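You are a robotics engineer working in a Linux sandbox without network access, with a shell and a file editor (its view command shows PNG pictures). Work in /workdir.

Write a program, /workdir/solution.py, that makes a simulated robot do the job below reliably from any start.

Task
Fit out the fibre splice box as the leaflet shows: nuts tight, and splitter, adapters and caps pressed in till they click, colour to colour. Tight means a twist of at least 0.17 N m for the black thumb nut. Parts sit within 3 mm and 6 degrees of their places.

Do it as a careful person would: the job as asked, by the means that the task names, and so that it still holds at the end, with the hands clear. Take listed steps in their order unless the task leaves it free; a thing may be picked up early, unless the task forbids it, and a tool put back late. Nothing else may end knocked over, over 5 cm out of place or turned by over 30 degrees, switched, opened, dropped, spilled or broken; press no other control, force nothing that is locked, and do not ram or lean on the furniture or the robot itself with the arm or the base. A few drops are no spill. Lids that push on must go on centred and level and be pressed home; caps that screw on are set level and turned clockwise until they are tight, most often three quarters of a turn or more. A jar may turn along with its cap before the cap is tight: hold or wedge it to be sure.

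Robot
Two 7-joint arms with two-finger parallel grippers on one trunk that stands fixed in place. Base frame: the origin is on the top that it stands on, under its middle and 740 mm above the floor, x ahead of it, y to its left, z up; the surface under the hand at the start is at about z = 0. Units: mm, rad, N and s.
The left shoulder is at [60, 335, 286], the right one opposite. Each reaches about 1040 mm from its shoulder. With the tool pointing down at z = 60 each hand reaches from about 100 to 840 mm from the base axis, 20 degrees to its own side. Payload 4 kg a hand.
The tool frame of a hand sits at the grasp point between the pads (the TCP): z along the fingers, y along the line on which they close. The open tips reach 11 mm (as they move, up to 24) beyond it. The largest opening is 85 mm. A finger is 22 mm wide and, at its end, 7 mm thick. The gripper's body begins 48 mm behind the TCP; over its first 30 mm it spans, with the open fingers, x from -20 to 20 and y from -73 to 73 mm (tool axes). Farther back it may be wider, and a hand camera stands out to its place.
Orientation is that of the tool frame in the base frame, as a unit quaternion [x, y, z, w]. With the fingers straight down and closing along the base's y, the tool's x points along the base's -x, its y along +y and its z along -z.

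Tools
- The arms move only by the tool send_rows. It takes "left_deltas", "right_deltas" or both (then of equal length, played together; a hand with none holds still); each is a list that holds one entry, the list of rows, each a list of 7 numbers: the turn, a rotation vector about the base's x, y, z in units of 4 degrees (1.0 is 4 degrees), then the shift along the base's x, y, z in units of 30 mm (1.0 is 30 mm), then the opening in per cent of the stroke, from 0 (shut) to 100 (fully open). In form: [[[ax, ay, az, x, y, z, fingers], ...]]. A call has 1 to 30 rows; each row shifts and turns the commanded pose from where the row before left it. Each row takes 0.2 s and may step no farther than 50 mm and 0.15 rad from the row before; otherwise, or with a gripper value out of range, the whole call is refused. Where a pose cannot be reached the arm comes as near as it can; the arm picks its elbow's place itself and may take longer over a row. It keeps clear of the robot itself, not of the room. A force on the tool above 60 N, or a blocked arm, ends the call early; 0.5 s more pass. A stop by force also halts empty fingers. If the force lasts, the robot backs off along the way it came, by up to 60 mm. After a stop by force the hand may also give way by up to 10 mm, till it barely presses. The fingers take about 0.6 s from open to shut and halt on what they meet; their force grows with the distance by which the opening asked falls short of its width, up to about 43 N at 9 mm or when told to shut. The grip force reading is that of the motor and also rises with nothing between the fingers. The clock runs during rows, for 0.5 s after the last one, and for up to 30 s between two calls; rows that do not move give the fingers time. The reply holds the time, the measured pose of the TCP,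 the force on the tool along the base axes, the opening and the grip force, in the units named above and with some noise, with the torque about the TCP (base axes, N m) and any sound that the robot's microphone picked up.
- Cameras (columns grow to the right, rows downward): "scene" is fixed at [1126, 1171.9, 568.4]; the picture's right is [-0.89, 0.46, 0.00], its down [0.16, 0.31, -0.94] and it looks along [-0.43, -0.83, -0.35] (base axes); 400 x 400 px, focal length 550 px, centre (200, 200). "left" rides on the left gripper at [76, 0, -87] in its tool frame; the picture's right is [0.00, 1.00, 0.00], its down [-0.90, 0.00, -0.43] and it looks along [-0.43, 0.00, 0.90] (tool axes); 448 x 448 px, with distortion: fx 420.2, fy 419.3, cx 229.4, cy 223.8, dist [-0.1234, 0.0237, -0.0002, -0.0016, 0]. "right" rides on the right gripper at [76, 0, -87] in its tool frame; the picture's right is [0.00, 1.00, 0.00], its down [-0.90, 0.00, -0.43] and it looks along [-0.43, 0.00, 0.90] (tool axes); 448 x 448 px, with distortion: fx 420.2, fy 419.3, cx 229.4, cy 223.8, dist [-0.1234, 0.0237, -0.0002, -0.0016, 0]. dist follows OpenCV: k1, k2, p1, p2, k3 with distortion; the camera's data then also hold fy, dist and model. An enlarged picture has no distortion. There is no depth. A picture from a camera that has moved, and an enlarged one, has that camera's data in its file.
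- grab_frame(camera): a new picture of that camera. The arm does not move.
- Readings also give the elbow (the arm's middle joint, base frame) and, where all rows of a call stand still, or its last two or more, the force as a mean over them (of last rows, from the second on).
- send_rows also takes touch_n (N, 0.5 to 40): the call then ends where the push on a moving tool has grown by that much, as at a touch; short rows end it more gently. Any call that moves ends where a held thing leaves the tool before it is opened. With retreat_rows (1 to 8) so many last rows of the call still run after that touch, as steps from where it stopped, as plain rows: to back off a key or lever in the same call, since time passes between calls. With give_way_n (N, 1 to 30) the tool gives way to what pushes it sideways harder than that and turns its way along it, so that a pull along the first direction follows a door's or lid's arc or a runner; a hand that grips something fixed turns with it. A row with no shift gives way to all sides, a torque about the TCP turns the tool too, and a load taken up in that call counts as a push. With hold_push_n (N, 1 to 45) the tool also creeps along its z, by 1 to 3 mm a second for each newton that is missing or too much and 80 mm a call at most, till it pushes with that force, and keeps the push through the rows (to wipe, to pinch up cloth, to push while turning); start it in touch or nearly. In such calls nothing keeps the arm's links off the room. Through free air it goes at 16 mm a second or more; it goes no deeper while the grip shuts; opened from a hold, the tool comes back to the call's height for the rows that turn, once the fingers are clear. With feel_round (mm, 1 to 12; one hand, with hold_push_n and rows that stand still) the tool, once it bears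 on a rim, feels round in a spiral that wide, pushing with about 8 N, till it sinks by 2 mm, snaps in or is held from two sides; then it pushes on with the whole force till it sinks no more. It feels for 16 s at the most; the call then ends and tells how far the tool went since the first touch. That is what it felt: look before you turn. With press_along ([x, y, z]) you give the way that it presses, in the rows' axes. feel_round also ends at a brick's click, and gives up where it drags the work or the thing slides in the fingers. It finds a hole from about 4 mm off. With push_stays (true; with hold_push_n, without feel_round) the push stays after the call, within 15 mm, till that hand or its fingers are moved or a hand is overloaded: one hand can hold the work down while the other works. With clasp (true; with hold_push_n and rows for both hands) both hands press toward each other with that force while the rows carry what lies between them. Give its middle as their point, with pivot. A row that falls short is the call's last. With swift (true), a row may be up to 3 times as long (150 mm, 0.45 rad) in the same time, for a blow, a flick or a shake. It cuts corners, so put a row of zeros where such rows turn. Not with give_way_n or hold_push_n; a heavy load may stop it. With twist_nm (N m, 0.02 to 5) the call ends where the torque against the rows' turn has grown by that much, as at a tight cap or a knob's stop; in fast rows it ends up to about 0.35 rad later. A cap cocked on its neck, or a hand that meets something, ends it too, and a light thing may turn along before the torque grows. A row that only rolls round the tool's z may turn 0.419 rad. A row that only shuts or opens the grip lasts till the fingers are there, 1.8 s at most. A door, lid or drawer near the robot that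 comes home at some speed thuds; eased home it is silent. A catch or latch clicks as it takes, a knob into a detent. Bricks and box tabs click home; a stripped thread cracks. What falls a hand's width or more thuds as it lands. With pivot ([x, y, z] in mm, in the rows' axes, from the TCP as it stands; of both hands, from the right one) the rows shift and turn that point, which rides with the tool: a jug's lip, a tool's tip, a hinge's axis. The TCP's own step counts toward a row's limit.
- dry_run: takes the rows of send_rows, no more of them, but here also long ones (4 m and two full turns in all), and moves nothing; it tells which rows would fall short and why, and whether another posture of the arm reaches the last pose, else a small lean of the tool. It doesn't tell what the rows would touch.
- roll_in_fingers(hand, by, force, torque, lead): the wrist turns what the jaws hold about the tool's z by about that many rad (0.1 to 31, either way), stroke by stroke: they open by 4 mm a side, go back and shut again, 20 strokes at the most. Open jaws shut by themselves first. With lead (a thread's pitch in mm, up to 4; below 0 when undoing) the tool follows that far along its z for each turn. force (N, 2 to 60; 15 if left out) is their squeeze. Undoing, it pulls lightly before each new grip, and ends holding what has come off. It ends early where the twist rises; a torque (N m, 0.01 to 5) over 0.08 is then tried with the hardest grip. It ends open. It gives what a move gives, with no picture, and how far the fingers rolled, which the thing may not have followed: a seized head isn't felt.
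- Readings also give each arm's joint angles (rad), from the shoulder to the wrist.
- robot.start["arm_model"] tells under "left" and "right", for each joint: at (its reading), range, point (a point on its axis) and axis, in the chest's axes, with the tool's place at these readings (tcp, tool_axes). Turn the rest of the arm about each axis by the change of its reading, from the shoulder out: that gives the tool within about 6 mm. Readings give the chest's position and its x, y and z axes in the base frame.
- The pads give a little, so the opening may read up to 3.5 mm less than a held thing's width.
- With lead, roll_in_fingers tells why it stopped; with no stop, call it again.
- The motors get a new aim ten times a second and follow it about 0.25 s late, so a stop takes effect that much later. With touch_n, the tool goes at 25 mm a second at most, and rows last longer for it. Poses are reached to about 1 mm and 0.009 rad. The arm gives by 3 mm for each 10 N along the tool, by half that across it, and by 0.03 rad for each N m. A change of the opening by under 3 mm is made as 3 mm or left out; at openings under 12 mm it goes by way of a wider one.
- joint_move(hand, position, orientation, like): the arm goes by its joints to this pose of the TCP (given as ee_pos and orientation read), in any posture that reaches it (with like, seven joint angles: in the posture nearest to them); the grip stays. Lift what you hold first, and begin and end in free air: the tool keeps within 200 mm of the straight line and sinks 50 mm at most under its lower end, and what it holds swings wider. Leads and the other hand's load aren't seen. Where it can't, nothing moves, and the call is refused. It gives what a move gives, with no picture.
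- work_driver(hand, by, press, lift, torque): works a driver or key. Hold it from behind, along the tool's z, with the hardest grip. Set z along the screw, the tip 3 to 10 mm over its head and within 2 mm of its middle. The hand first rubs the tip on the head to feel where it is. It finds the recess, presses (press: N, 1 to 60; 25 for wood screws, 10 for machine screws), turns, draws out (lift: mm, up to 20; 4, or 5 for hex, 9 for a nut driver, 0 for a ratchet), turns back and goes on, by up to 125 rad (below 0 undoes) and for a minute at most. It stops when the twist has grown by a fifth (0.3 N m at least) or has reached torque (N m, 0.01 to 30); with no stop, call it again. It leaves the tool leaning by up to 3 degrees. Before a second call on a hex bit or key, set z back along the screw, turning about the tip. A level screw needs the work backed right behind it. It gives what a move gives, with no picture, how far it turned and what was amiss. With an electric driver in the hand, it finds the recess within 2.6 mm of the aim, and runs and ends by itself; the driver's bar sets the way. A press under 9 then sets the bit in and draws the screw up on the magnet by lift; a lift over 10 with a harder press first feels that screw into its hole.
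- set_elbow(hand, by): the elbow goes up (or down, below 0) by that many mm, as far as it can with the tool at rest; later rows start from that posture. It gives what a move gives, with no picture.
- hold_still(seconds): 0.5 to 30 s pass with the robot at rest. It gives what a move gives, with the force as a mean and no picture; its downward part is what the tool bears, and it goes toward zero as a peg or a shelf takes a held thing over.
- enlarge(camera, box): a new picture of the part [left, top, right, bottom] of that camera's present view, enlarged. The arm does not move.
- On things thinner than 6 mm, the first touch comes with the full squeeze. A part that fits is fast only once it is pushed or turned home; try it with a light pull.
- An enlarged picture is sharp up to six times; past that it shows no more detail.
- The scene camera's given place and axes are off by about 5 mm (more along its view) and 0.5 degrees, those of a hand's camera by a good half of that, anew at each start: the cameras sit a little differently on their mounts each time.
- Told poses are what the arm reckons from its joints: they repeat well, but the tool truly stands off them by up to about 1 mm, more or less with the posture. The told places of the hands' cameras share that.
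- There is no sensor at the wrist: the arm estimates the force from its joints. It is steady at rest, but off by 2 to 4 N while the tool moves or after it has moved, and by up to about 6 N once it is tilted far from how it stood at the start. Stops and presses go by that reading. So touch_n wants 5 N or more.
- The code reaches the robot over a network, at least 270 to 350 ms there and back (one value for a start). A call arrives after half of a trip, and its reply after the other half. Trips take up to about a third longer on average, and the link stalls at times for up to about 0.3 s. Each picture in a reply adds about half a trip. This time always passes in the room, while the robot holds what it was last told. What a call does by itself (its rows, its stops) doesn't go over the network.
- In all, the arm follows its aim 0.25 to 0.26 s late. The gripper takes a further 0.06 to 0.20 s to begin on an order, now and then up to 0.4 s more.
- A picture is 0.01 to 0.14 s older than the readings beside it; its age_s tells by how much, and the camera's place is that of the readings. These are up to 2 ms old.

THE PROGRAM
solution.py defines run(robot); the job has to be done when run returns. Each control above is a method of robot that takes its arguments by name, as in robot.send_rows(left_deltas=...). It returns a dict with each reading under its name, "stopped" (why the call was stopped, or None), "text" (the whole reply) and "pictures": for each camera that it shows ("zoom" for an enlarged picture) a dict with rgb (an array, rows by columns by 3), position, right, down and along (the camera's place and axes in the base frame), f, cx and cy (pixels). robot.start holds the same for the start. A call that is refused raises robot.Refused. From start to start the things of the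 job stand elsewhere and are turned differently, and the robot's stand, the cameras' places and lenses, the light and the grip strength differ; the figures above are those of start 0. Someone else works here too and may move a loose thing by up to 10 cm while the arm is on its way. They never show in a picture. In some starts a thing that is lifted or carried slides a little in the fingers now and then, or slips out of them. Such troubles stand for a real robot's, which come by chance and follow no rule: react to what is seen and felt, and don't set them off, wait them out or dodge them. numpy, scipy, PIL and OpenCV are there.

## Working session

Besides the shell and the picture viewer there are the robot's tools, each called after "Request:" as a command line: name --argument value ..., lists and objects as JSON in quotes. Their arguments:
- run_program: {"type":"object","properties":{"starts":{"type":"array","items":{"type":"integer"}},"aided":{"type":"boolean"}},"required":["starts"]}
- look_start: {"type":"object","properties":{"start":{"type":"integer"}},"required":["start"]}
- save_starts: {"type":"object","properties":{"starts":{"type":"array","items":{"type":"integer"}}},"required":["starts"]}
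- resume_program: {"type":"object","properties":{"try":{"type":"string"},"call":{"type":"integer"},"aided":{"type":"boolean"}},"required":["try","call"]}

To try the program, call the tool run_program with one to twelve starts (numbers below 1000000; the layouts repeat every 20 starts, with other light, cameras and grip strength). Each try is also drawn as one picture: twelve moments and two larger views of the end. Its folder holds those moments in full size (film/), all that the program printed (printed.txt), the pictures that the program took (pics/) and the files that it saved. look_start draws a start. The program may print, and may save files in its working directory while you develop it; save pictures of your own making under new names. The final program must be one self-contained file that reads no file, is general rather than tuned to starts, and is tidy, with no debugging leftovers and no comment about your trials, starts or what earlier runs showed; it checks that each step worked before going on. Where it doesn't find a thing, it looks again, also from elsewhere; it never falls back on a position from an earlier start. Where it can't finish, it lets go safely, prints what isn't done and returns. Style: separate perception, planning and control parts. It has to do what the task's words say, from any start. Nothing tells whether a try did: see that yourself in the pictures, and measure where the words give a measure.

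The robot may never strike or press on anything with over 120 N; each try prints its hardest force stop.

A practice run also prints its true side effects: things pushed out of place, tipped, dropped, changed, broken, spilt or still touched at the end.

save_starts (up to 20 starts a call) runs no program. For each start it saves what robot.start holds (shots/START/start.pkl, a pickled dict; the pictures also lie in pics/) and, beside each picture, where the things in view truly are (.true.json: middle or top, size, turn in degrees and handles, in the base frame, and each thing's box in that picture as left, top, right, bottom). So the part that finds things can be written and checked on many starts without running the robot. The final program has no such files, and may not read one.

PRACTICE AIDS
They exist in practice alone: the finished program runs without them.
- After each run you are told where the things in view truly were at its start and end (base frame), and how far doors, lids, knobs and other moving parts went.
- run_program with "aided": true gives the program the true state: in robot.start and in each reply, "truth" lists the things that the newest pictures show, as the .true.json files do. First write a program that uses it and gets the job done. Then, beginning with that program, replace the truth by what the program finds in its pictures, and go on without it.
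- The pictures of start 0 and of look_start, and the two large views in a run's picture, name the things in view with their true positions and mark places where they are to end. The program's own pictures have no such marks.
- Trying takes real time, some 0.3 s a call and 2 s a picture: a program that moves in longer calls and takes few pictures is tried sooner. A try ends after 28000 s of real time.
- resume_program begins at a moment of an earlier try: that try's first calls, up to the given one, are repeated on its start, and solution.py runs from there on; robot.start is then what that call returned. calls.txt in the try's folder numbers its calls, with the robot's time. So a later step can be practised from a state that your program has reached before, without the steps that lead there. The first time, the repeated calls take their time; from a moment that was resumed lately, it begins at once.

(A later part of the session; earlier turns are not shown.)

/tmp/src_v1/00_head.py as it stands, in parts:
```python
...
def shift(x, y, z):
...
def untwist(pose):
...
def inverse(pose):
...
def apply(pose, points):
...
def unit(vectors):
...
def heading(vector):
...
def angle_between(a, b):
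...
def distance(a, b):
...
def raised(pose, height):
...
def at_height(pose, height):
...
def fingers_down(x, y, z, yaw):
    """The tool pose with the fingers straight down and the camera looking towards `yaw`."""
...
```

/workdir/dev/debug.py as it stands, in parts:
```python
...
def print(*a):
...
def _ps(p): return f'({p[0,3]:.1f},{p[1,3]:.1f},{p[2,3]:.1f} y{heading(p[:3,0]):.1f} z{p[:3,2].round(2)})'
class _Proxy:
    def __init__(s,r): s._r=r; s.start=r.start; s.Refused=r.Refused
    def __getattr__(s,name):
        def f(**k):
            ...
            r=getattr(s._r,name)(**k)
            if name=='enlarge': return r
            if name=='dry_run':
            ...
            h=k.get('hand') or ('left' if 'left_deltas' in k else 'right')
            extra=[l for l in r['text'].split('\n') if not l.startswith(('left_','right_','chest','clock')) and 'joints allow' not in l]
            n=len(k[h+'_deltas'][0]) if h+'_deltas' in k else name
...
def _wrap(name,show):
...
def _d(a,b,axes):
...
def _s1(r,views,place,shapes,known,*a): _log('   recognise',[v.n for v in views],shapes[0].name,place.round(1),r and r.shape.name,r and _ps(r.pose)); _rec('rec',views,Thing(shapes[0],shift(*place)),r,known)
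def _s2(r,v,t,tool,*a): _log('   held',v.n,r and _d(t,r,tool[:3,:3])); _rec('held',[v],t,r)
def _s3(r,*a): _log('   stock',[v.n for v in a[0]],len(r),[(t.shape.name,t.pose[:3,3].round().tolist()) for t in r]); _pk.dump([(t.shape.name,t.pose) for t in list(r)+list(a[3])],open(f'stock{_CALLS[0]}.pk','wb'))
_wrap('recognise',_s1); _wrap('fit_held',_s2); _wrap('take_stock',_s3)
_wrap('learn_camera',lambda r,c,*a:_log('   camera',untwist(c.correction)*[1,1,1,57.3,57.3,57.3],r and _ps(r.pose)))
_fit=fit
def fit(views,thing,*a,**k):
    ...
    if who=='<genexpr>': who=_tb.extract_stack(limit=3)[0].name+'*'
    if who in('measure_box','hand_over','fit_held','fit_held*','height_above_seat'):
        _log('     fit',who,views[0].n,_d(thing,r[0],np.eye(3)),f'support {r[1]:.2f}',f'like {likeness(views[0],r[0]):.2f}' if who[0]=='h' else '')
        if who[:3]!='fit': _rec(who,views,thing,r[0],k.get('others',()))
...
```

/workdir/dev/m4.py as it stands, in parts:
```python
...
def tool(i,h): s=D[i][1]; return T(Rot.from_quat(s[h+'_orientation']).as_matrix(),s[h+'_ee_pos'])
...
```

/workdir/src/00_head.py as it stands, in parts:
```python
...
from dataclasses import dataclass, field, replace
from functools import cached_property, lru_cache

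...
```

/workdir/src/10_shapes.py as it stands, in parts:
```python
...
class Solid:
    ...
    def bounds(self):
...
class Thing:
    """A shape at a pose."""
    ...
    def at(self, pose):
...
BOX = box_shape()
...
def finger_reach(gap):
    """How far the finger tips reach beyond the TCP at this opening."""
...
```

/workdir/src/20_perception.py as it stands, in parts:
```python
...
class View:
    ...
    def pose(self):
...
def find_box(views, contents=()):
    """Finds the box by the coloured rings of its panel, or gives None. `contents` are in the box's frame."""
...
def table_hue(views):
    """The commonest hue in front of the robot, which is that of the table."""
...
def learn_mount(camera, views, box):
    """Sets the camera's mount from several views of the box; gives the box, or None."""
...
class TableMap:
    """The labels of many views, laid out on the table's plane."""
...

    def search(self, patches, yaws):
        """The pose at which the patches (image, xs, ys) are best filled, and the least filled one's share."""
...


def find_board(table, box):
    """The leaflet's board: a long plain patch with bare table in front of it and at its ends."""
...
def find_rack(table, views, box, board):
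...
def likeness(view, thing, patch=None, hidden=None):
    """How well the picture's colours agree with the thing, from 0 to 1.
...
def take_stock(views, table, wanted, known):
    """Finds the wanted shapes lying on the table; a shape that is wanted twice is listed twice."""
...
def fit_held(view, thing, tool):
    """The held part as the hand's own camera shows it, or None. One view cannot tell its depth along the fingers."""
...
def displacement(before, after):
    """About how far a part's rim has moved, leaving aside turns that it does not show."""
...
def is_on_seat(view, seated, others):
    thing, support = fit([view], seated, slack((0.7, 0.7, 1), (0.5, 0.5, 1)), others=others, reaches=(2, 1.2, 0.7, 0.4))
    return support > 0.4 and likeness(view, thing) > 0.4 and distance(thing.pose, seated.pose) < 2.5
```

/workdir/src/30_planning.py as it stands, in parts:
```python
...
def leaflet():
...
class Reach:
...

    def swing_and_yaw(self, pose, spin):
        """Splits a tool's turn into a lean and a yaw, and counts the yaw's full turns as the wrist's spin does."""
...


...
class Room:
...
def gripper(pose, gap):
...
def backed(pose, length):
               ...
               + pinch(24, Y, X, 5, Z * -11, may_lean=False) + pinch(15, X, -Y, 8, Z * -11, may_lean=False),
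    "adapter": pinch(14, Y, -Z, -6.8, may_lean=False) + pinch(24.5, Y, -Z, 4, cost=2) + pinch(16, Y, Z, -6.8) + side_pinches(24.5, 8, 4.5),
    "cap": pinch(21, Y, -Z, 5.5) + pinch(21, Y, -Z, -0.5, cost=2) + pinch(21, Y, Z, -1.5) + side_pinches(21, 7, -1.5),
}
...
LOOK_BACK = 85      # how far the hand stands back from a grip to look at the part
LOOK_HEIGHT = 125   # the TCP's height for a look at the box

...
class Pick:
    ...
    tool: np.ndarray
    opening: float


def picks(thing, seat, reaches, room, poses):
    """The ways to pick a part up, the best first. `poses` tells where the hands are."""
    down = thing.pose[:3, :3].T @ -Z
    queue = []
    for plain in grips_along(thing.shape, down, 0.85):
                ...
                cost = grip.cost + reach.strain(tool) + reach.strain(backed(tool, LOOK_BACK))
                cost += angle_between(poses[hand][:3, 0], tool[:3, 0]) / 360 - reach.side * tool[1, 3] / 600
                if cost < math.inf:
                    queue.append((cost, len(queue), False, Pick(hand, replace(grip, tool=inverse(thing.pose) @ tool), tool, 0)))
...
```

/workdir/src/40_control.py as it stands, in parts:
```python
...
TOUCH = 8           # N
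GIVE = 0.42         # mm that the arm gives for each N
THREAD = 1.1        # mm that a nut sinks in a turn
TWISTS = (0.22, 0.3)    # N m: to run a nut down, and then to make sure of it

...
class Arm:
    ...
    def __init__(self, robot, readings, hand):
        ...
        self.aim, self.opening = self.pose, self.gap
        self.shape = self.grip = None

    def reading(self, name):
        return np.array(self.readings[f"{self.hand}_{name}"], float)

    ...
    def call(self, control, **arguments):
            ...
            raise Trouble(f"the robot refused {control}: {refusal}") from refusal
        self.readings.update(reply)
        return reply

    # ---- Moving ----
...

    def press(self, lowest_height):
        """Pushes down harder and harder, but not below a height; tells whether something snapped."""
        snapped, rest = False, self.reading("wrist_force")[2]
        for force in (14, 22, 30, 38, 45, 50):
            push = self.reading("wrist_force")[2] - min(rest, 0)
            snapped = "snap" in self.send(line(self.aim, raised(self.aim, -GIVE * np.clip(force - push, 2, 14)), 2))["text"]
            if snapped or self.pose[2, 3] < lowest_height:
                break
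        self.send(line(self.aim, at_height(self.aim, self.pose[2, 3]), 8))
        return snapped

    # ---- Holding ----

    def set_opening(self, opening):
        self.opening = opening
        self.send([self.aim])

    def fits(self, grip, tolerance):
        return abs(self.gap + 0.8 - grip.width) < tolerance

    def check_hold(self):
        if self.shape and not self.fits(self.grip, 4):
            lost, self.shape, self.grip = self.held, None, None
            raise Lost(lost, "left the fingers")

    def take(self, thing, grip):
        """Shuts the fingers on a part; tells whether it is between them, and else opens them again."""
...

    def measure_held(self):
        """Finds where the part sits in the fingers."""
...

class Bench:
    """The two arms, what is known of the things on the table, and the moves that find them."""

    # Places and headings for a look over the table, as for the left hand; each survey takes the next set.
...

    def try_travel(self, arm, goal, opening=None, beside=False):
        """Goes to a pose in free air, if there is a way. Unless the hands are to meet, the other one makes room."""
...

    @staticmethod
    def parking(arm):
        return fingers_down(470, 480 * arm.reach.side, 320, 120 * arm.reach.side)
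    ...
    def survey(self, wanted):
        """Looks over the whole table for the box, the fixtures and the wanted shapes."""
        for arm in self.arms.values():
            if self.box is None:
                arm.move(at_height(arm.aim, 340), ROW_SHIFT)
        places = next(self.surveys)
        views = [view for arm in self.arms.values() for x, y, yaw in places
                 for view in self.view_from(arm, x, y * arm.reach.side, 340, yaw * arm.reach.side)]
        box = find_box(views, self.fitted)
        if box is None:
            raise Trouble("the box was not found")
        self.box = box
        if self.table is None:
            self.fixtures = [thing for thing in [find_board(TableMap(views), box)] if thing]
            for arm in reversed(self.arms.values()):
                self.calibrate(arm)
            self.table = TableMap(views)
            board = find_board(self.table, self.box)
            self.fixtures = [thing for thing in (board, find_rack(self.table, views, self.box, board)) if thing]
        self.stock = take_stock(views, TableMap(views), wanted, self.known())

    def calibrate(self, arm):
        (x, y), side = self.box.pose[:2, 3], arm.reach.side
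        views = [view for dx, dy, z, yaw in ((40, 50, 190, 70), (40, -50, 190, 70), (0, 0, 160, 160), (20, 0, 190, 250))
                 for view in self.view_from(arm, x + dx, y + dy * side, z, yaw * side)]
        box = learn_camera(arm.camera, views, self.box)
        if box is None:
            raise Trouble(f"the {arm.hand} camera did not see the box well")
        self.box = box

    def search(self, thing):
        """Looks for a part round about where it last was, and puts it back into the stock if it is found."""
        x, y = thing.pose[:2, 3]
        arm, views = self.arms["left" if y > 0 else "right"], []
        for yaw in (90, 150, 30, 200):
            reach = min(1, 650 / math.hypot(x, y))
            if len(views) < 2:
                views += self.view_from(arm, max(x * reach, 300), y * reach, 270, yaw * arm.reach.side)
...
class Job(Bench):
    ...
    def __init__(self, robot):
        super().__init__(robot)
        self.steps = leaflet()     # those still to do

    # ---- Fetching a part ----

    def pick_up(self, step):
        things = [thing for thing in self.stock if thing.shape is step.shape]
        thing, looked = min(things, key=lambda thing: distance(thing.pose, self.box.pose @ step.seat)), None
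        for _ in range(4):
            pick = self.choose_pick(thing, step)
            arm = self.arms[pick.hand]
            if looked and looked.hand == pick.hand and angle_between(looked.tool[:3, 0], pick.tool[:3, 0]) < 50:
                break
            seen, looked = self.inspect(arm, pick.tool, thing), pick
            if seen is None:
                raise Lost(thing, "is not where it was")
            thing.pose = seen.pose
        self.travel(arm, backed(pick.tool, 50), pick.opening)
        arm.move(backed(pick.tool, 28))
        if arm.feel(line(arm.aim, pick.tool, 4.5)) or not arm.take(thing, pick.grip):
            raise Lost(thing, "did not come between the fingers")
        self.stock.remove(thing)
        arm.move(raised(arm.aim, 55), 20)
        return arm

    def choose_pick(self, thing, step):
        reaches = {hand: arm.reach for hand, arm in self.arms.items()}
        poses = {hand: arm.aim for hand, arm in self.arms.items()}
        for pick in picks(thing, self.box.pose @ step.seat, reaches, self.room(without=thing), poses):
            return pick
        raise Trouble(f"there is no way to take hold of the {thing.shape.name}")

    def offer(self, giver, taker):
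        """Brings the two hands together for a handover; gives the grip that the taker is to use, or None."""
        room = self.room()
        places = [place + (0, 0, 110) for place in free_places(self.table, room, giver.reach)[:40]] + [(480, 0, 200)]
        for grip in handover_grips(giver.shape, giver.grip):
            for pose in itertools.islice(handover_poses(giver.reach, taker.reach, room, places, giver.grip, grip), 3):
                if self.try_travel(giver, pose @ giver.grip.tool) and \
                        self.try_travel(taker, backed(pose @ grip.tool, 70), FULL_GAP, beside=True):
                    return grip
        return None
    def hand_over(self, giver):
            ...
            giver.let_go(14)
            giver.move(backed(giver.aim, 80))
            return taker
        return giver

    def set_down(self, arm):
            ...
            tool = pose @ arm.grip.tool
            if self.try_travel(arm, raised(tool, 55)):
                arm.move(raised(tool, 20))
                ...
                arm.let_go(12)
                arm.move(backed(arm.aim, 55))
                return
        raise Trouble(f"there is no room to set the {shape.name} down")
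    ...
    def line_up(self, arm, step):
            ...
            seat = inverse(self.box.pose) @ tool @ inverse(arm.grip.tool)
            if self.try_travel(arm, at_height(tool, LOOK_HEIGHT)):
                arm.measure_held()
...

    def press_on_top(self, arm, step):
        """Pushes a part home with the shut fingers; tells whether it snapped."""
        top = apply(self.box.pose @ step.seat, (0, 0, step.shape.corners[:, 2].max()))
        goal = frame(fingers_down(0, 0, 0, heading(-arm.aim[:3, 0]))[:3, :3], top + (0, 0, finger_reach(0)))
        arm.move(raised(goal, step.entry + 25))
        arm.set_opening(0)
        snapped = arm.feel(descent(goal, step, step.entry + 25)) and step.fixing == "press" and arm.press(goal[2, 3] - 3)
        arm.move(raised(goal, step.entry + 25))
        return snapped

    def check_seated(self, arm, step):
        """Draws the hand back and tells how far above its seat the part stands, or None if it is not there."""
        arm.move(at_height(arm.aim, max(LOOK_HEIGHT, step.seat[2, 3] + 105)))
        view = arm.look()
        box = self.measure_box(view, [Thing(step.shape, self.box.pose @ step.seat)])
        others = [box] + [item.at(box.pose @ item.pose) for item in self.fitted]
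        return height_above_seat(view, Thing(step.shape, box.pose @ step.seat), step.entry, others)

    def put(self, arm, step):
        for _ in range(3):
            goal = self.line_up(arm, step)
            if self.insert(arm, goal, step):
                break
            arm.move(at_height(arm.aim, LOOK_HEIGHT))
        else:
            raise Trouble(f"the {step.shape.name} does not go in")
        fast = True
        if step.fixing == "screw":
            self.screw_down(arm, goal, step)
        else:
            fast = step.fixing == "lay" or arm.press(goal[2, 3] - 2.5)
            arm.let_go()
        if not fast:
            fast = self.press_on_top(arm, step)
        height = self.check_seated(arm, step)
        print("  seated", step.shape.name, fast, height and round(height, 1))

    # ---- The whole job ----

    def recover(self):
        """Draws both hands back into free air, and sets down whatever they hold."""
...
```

```bash
cd /workdir && cat > dev/ed.py <<'E'
P,L,C,S='/workdir/src/20_perception.py','/workdir/src/30_planning.py','/workdir/src/40_control.py','/workdir/src/10_shapes.py'
D='/workdir/dev/debug.py'
def sub(f,a,b):
    s=open(f).read(); assert s.count(a)==1,(f,a,s.count(a)); open(f,'w').write(s.replace(a,b))
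def cut(f,a,b,new):
    """replace from the start of a up to (not including) b"""
    s=open(f).read(); assert s.count(a)==1,(a,s.count(a)); i=s.index(a); j=s.index(b,i+len(a)) if b else len(s); open(f,'w').write(s[:i]+new+s[j:])
E
cd dev && python3 - <<'E'
from ed import *
sub(P,'likeness(view, thing) > 0.4 and distance(thing.pose, seated.pose) < 2.5','likeness(view, thing) > 0.62 and distance(thing.pose, seated.pose) < 2.5')

# planning
sub(L,'''                cost += angle_between(poses[hand][:3, 0], tool[:3, 0]) / 360 - reach.side * tool[1, 3] / 600
''','''                cost += angle_between(poses[hand][:3, 0], tool[:3, 0]) / 360 + reach.crossing(tool)
''')
sub(L,'''    def swing_and_yaw(''','''    def crossing(self, pose):
        """A cost for reaching over to the other arm's side, above all close by the trunk."""
        x, y = pose[0, 3], -self.side * pose[1, 3]
        return y / 600 + 6 * (y > 0.6 * x)

    def swing_and_yaw(''')
sub(L,'''pinch(16, Y, Z, -6.8) + side_pinches(24.5, 8, 4.5),''','''pinch(16, Y, Z, -6.8) + side_pinches(24.5, 8, 4.5)
               + pinch(35, Z, -Y, 4, cost=4),''')
sub(L,'''    opening: float

''','''    opening: float

    def resembles(self, other, degrees):
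        turned = np.linalg.norm(untwist(inverse(self.tool) @ other.tool)[3:])
        return self.hand == other.hand and distance(self.tool, other.tool) < 20 and turned < math.radians(degrees)

''')

# control: arm
sub(C,'''GIVE = 0.42         # mm that the arm gives for each N
''','''HARDEST = 48        # N
GIVE = 0.4          # mm that the arm gives for each N, at the least
''')
sub(C,'''        self.shape = self.grip = None

    def reading''','''        self.shape = self.grip = None
        self.snapped = False    # whether a snap has been heard since this was last cleared

    def reading''')
sub(C,'''        self.readings.update(reply)
''','''        self.readings.update(reply)
        self.snapped |= "snap" in reply["text"]
''')
cut(C,'    def press(self','    # ---- Holding','''    def press(self, lowest_height):
        """Pushes down harder and harder; tells whether something snapped or the tool sank below a height.

        Under load the arm also strays outward, which would cock the part, so the aim follows the sideways force."""
        start, place = self.aim, self.pose[:3, 3]
        inward = unit((self.reach.shoulder - place) * (1, 1, 0))
        for _ in range(24):
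            force = self.reading("wrist_force")
            if self.snapped or self.pose[2, 3] < lowest_height or force[2] > HARDEST:
                break
            down = min(4, GIVE * (HARDEST + 6 - force[2]))
            aside = 0.15 * down * inward + 0.3 * force + 0.3 * (place - self.pose[:3, 3])
            self.send(line(self.aim, shift(*aside[:2], -down) @ self.aim, 3))
        sank = self.pose[2, 3] < lowest_height
        self.send(line(self.aim, at_height(start, self.pose[2, 3]), 10))
        return self.snapped or sank

    def withdraw(self, height):
        """Draws the hand out from among the things, along its fingers or else straight up."""
        length = min(height - self.aim[2, 3], 100)
        for goal in (backed(self.aim, length), raised(self.aim, length), backed(self.aim, length / 2)) if length > 5 else ():
            if goal[2, 3] > self.aim[2, 3] - 5 and self.can_follow(line(self.aim, goal)):
                self.move(goal)
                return

''')
cut(C,'    def measure_held(self)','\n\nclass Bench','''    def measure_held(self, tolerance=1.5):
        """Finds where the part sits in the fingers, which has to be about where it was thought to sit."""
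        thing = fit_held(self.look(around(self.held, 12)), self.held, self.pose)
        if thing is None or displacement(self.held, thing) > tolerance:
            raise Trouble(f"the {self.shape.name} has slid in the fingers")
        self.grip = replace(self.grip, tool=inverse(thing.pose) @ self.pose)
''')

# control: bench
cut(C,'    def try_travel(','    @staticmethod\n    def parking','''    def route(self, arm, goal, opening=None, beside=False, then=()):
        """A way to a pose in free air from which the arm can go on through the poses `then`, or None.

        Unless the hands are to meet, the other one first makes room."""
        other = self.other(arm)
        if not beside and distance(other.pose, self.parking(other)) > 20:
            self.park(other)
        carried = [gripper(np.eye(4), max(arm.gap, opening or 0))]
        if arm.shape:
            carried.append(Thing(arm.shape, inverse(arm.grip.tool)))
        things = [other.body] + (self.known() + self.stock if self.box else [])
        ways = routes(arm.reach, arm.aim, arm.reading("joint angles")[6] * arm.reach.side, goal, carried, Room(things))
        return next((poses for poses in itertools.islice(ways, 4) if arm.can_follow([*poses, *then])), None)

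    def try_travel(self, arm, goal, opening=None, beside=False, then=()):
        poses = self.route(arm, goal, opening, beside, then)
        if poses:
            arm.opening = opening or arm.opening
            arm.glide(poses + [goal])
        return bool(poses)

    def travel(self, arm, goal, opening=None, beside=False):
        if not self.try_travel(arm, goal, opening, beside):
            raise Trouble(f"the {arm.hand} hand found no way to {goal[:3, 3].round()}")

''')
cut(C,'        box = find_box(views, self.fitted)','    def search(','''        for arm in self.arms.values():
            own = [view for view in views if view.camera is arm.camera]
            if own:
                arm.camera.table_hue = table_hue(own)
        box = find_box(views, self.fitted)
        if box is None:
            raise Trouble("the box was not found")
        self.box = box
        if self.table is None:
            self.learn_bench(views)
        self.stock = take_stock(views, TableMap(views), wanted, self.known())

    def learn_bench(self, views):
        """Finds the fixtures in the first survey, and sets the cameras right by the box."""
        board = find_board(TableMap(views), self.box)
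        if board is None:
            self.box = None
            raise Trouble("the leaflet's board was not found")
        self.fixtures = [board]
        for arm in reversed(self.arms.values()):
            self.calibrate(arm)
        self.table = TableMap(views)
        board = find_board(self.table, self.box) or board
        self.fixtures = [thing for thing in (board, find_rack(self.table, views, self.box, board)) if thing]

    def calibrate(self, arm):
        (x, y), side = self.box.pose[:2, 3], arm.reach.side
        views = [view for dx, dy, z, yaw in ((40, 50, 190, 70), (40, -50, 190, 70), (0, 0, 160, 160), (20, 0, 190, 250))
                 for view in self.view_from(arm, x + dx, y + dy * side, z, yaw * side)]
        box = learn_mount(arm.camera, views, self.box)
        if box is None:
            raise Trouble(f"the {arm.hand} camera did not see the box well")
        self.box = box

''')

# control: job
cut(C,'        self.steps = leaflet()','    def offer(','''        self.steps = leaflet()     # those still to do
        self.spoilt = []    # picks that have failed in the present step

    # ---- Fetching a part ----

    def choose_pick(self, thing, step, room):
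        """The best way to pick the thing up that the arm can follow and that has not failed before, or None."""
        reaches = {hand: arm.reach for hand, arm in self.arms.items()}
        poses = {hand: arm.aim for hand, arm in self.arms.items()}
        refused = []
        for pick in picks(thing, self.box.pose @ step.seat, reaches, room, poses):
            if len(refused) < 12 and not any(pick.resembles(other, 18) for other in self.spoilt + refused):
                if self.route(self.arms[pick.hand], backed(pick.tool, LOOK_BACK), FULL_GAP, then=[pick.tool, raised(pick.tool, LIFT)]):
                    return pick
                refused.append(pick)
        return None

    def sight(self, thing, step):
        """Looks at the thing from close by, until a pick has been planned from where it was looked at."""
        looked = None
        for _ in range(4):
            pick = self.choose_pick(thing, step, self.room(without=thing))
            if looked and (pick is None or pick.resembles(looked, 50)):
                break
            looked = pick or self.choose_pick(thing, step, Room([self.box]))
            if looked is None:
                break
            seen = self.inspect(self.arms[looked.hand], looked.tool, thing)
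            if seen is None:
                raise Lost(thing, "is not where it was")
            thing.pose = seen.pose
        if pick is None:
            self.spoilt.clear()
            raise Lost(thing, "cannot be taken hold of")
        return pick

    def pick_up(self, step):
        things = [thing for thing in self.stock if thing.shape is step.shape]
        thing = min(things, key=lambda thing: distance(thing.pose, self.box.pose @ step.seat))
        pick = self.sight(thing, step)
        arm = self.arms[pick.hand]
        self.spoilt.append(pick)
        self.travel(arm, backed(pick.tool, 50), pick.opening)
        arm.move(backed(pick.tool, 28))
        if arm.feel(line(arm.aim, pick.tool, 4.5)) or not arm.take(thing, pick.grip):
            raise Lost(thing, "did not come between the fingers")
        self.spoilt.pop()
        self.stock.remove(thing)
        arm.measure_held(6)
        arm.move(raised(arm.aim, LIFT), 20)
        return arm

''')
sub(L,"LOOK_HEIGHT = 125 ","LIFT = 55           # how far a part is first lifted\nLOOK_HEIGHT = 125 ")
sub(C,'''            giver.move(backed(giver.aim, 80))
''','''            giver.move(backed(giver.aim, 80))
            taker.measure_held(6)
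''')
sub(C,'''            if self.try_travel(arm, raised(tool, 55)):''','''            if self.try_travel(arm, raised(tool, LIFT), then=[tool]):''')
sub(C,'''                arm.move(backed(arm.aim, 55))
                return''','''                arm.withdraw(arm.aim[2, 3] + LIFT)
                return''')
sub(C,'self.try_travel(arm, at_height(tool, LOOK_HEIGHT)):','self.try_travel(arm, at_height(tool, LOOK_HEIGHT), then=[tool]):')
cut(C,'    def press_on_top(',None,'''    def press_on_top(self, arm, step):
        """Touches a part's top with the shut fingers and pushes it home if need be; tells whether it is home."""
        top = max(solid.bounds[1][2] for solid in step.shape.solids if solid.bounds[0][1] < 0 < solid.bounds[1][1])
        goal = fingers_down(*apply(self.box.pose @ step.seat, (0, 0, top + finger_reach(0))), heading(-arm.aim[:3, 0]))
        arm.move(raised(goal, step.entry + 25))
        arm.set_opening(0)
        met = arm.feel(descent(goal, step, step.entry + 25))
        if met and step.fixing == "press":
            arm.press(goal[2, 3] - 3)
        home = met and abs(arm.pose[2, 3] - goal[2, 3]) < 2 and (arm.snapped or step.fixing != "press")
        arm.move(raised(goal, step.entry + 25))
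        return home

    def sees_seated(self, arm, step):
        arm.withdraw(max(LOOK_HEIGHT, step.seat[2, 3] + 105))
        view = arm.look()
        box = self.measure_box(view, [Thing(step.shape, self.box.pose @ step.seat)])
        others = [box] + [item.at(box.pose @ item.pose) for item in self.fitted]
        return is_on_seat(view, Thing(step.shape, box.pose @ step.seat), others)

    def put(self, arm, step):
        """Fits the held part, and makes sure of it by ear, eye or touch."""
        arm.snapped = False
        for _ in range(3):
            goal = self.line_up(arm, step)
            if self.insert(arm, goal, step) and (step.fixing != "press" or arm.press(goal[2, 3] - 2)):
                break
            arm.move(at_height(arm.aim, LOOK_HEIGHT))
        else:
            raise Trouble(f"the {step.shape.name} does not go in")
        if step.fixing == "screw":
            self.screw_down(arm, goal, step)
        else:
            arm.let_go()
        fast = arm.snapped or step.fixing != "press"
        if not (fast and self.sees_seated(arm, step)) and not self.press_on_top(arm, step):
            raise Lost(Thing(step.shape, self.box.pose @ step.seat), "is not on its seat")

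    # ---- The whole job ----

    def recover(self):
        """Draws both hands back into free air, and sets down whatever they hold."""
        for arm in sorted(self.arms.values(), key=lambda arm: arm.shape is not None):
            arm.withdraw(LOOK_HEIGHT)
            if arm.shape:
                self.set_down(arm)

    def attempt(self, step, trouble, afresh):
        """Gets over the last trouble, if there was one, and tries the step."""
        if trouble:
            lost = getattr(trouble, "thing", None)
            self.stock = [thing for thing in self.stock if thing is not lost]
            self.recover()
            if lost and lost.shape is not BOX and not afresh:
                self.search(lost)
            afresh = afresh or (lost and lost.shape is BOX)
        if afresh or not any(thing.shape is step.shape for thing in self.stock):
            self.survey([step.shape for step in self.steps])
        if not any(thing.shape is step.shape for thing in self.stock):
            raise Trouble(f"the {step.shape.name} was not found")
        self.put(self.fetch(step), step)

    def work(self):
        """Does the steps in their order, and gives up when one of them has failed too often."""
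        trouble, failures = None, 0
        while self.steps and failures < PATIENCE:
            try:
                self.attempt(self.steps[0], trouble, afresh=failures % 3 == 2)
            except Trouble as error:
                print(f"Trying again: {error}.")
                trouble, failures = error, failures + 1
            else:
                step = self.steps.pop(0)
                self.fitted.append(Thing(step.shape, step.seat))
                self.spoilt.clear()
                trouble, failures = None, 0

    def leave(self):
        """Lets go of whatever is held, and takes the hands away from the work."""
        for action in (self.recover, *(partial(self.park, arm) for arm in self.arms.values())):
            try:
                action()
            except Trouble as error:
                print(f"While leaving: {error}.")


def run(robot):
    job = Job(robot)
    job.work()
    job.leave()
    print("Not done: " + ", ".join(step.shape.name for step in job.steps) if job.steps else "The splice box is fitted out.")
''')
sub(C,'''TWISTS = (0.22''','''PATIENCE = 7        # tries at one step
TWISTS = (0.22''')
sub('/workdir/src/00_head.py','cached_property, lru_cache','cached_property, lru_cache, partial')
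sub(D,"_wrap('learn_camera'","_wrap('learn_mount'")
sub(D,"'height_above_seat'):","'is_on_seat'):")
sub(D,"if who[0]=='h' else","if who[0] in 'hi' else")
sub(D,"r and _d(t,r,tool[:3,:3]))","r and _d(t,r,tool[:3,:3]),r and f'moved {displacement(t,r):.1f}',r and _ps(r.pose),_true(t))")
sub(D,"            if name=='enlarge': return r","            if 'truth' in r: _TRUE[:]=[r['truth']]\n            if name=='enlarge': return r")
sub(D,"class _Proxy:","""_TRUE=[]
def _true(t):
    if not _TRUE: return ''
    T=_TRUE[0]; T=T['things'] if isinstance(T,dict) else T
    w=t.shape.name.split()
    return [('TRUE',x['centre'],x['yaw'],x.get('tilt')) for x in T if all(a in x['name'] for a in w) and np.linalg.norm(np.subtract(x['centre'],t.pose[:3,3]))<150]
class _Proxy:""")
sub(D,"if not l.startswith(('left_','right_','chest','clock'))","if not l.startswith(('left_','right_','chest','clock','truth'))")
open(D,'a').write('''_put=Job.put
def _put2(self,arm,step):
    _put(self,arm,step); print('  DONE',step.shape.name,round(float(arm.readings['clock'])))
Job.put=_put2
''')
E
cd .. && dev/build.sh && python3 -c "
import solution" ; rm -f log.txt views.pk fits.pk; python3 -m pyflakes solution.py 2>/dev/null | head
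```

```text
1817 solution.py
```

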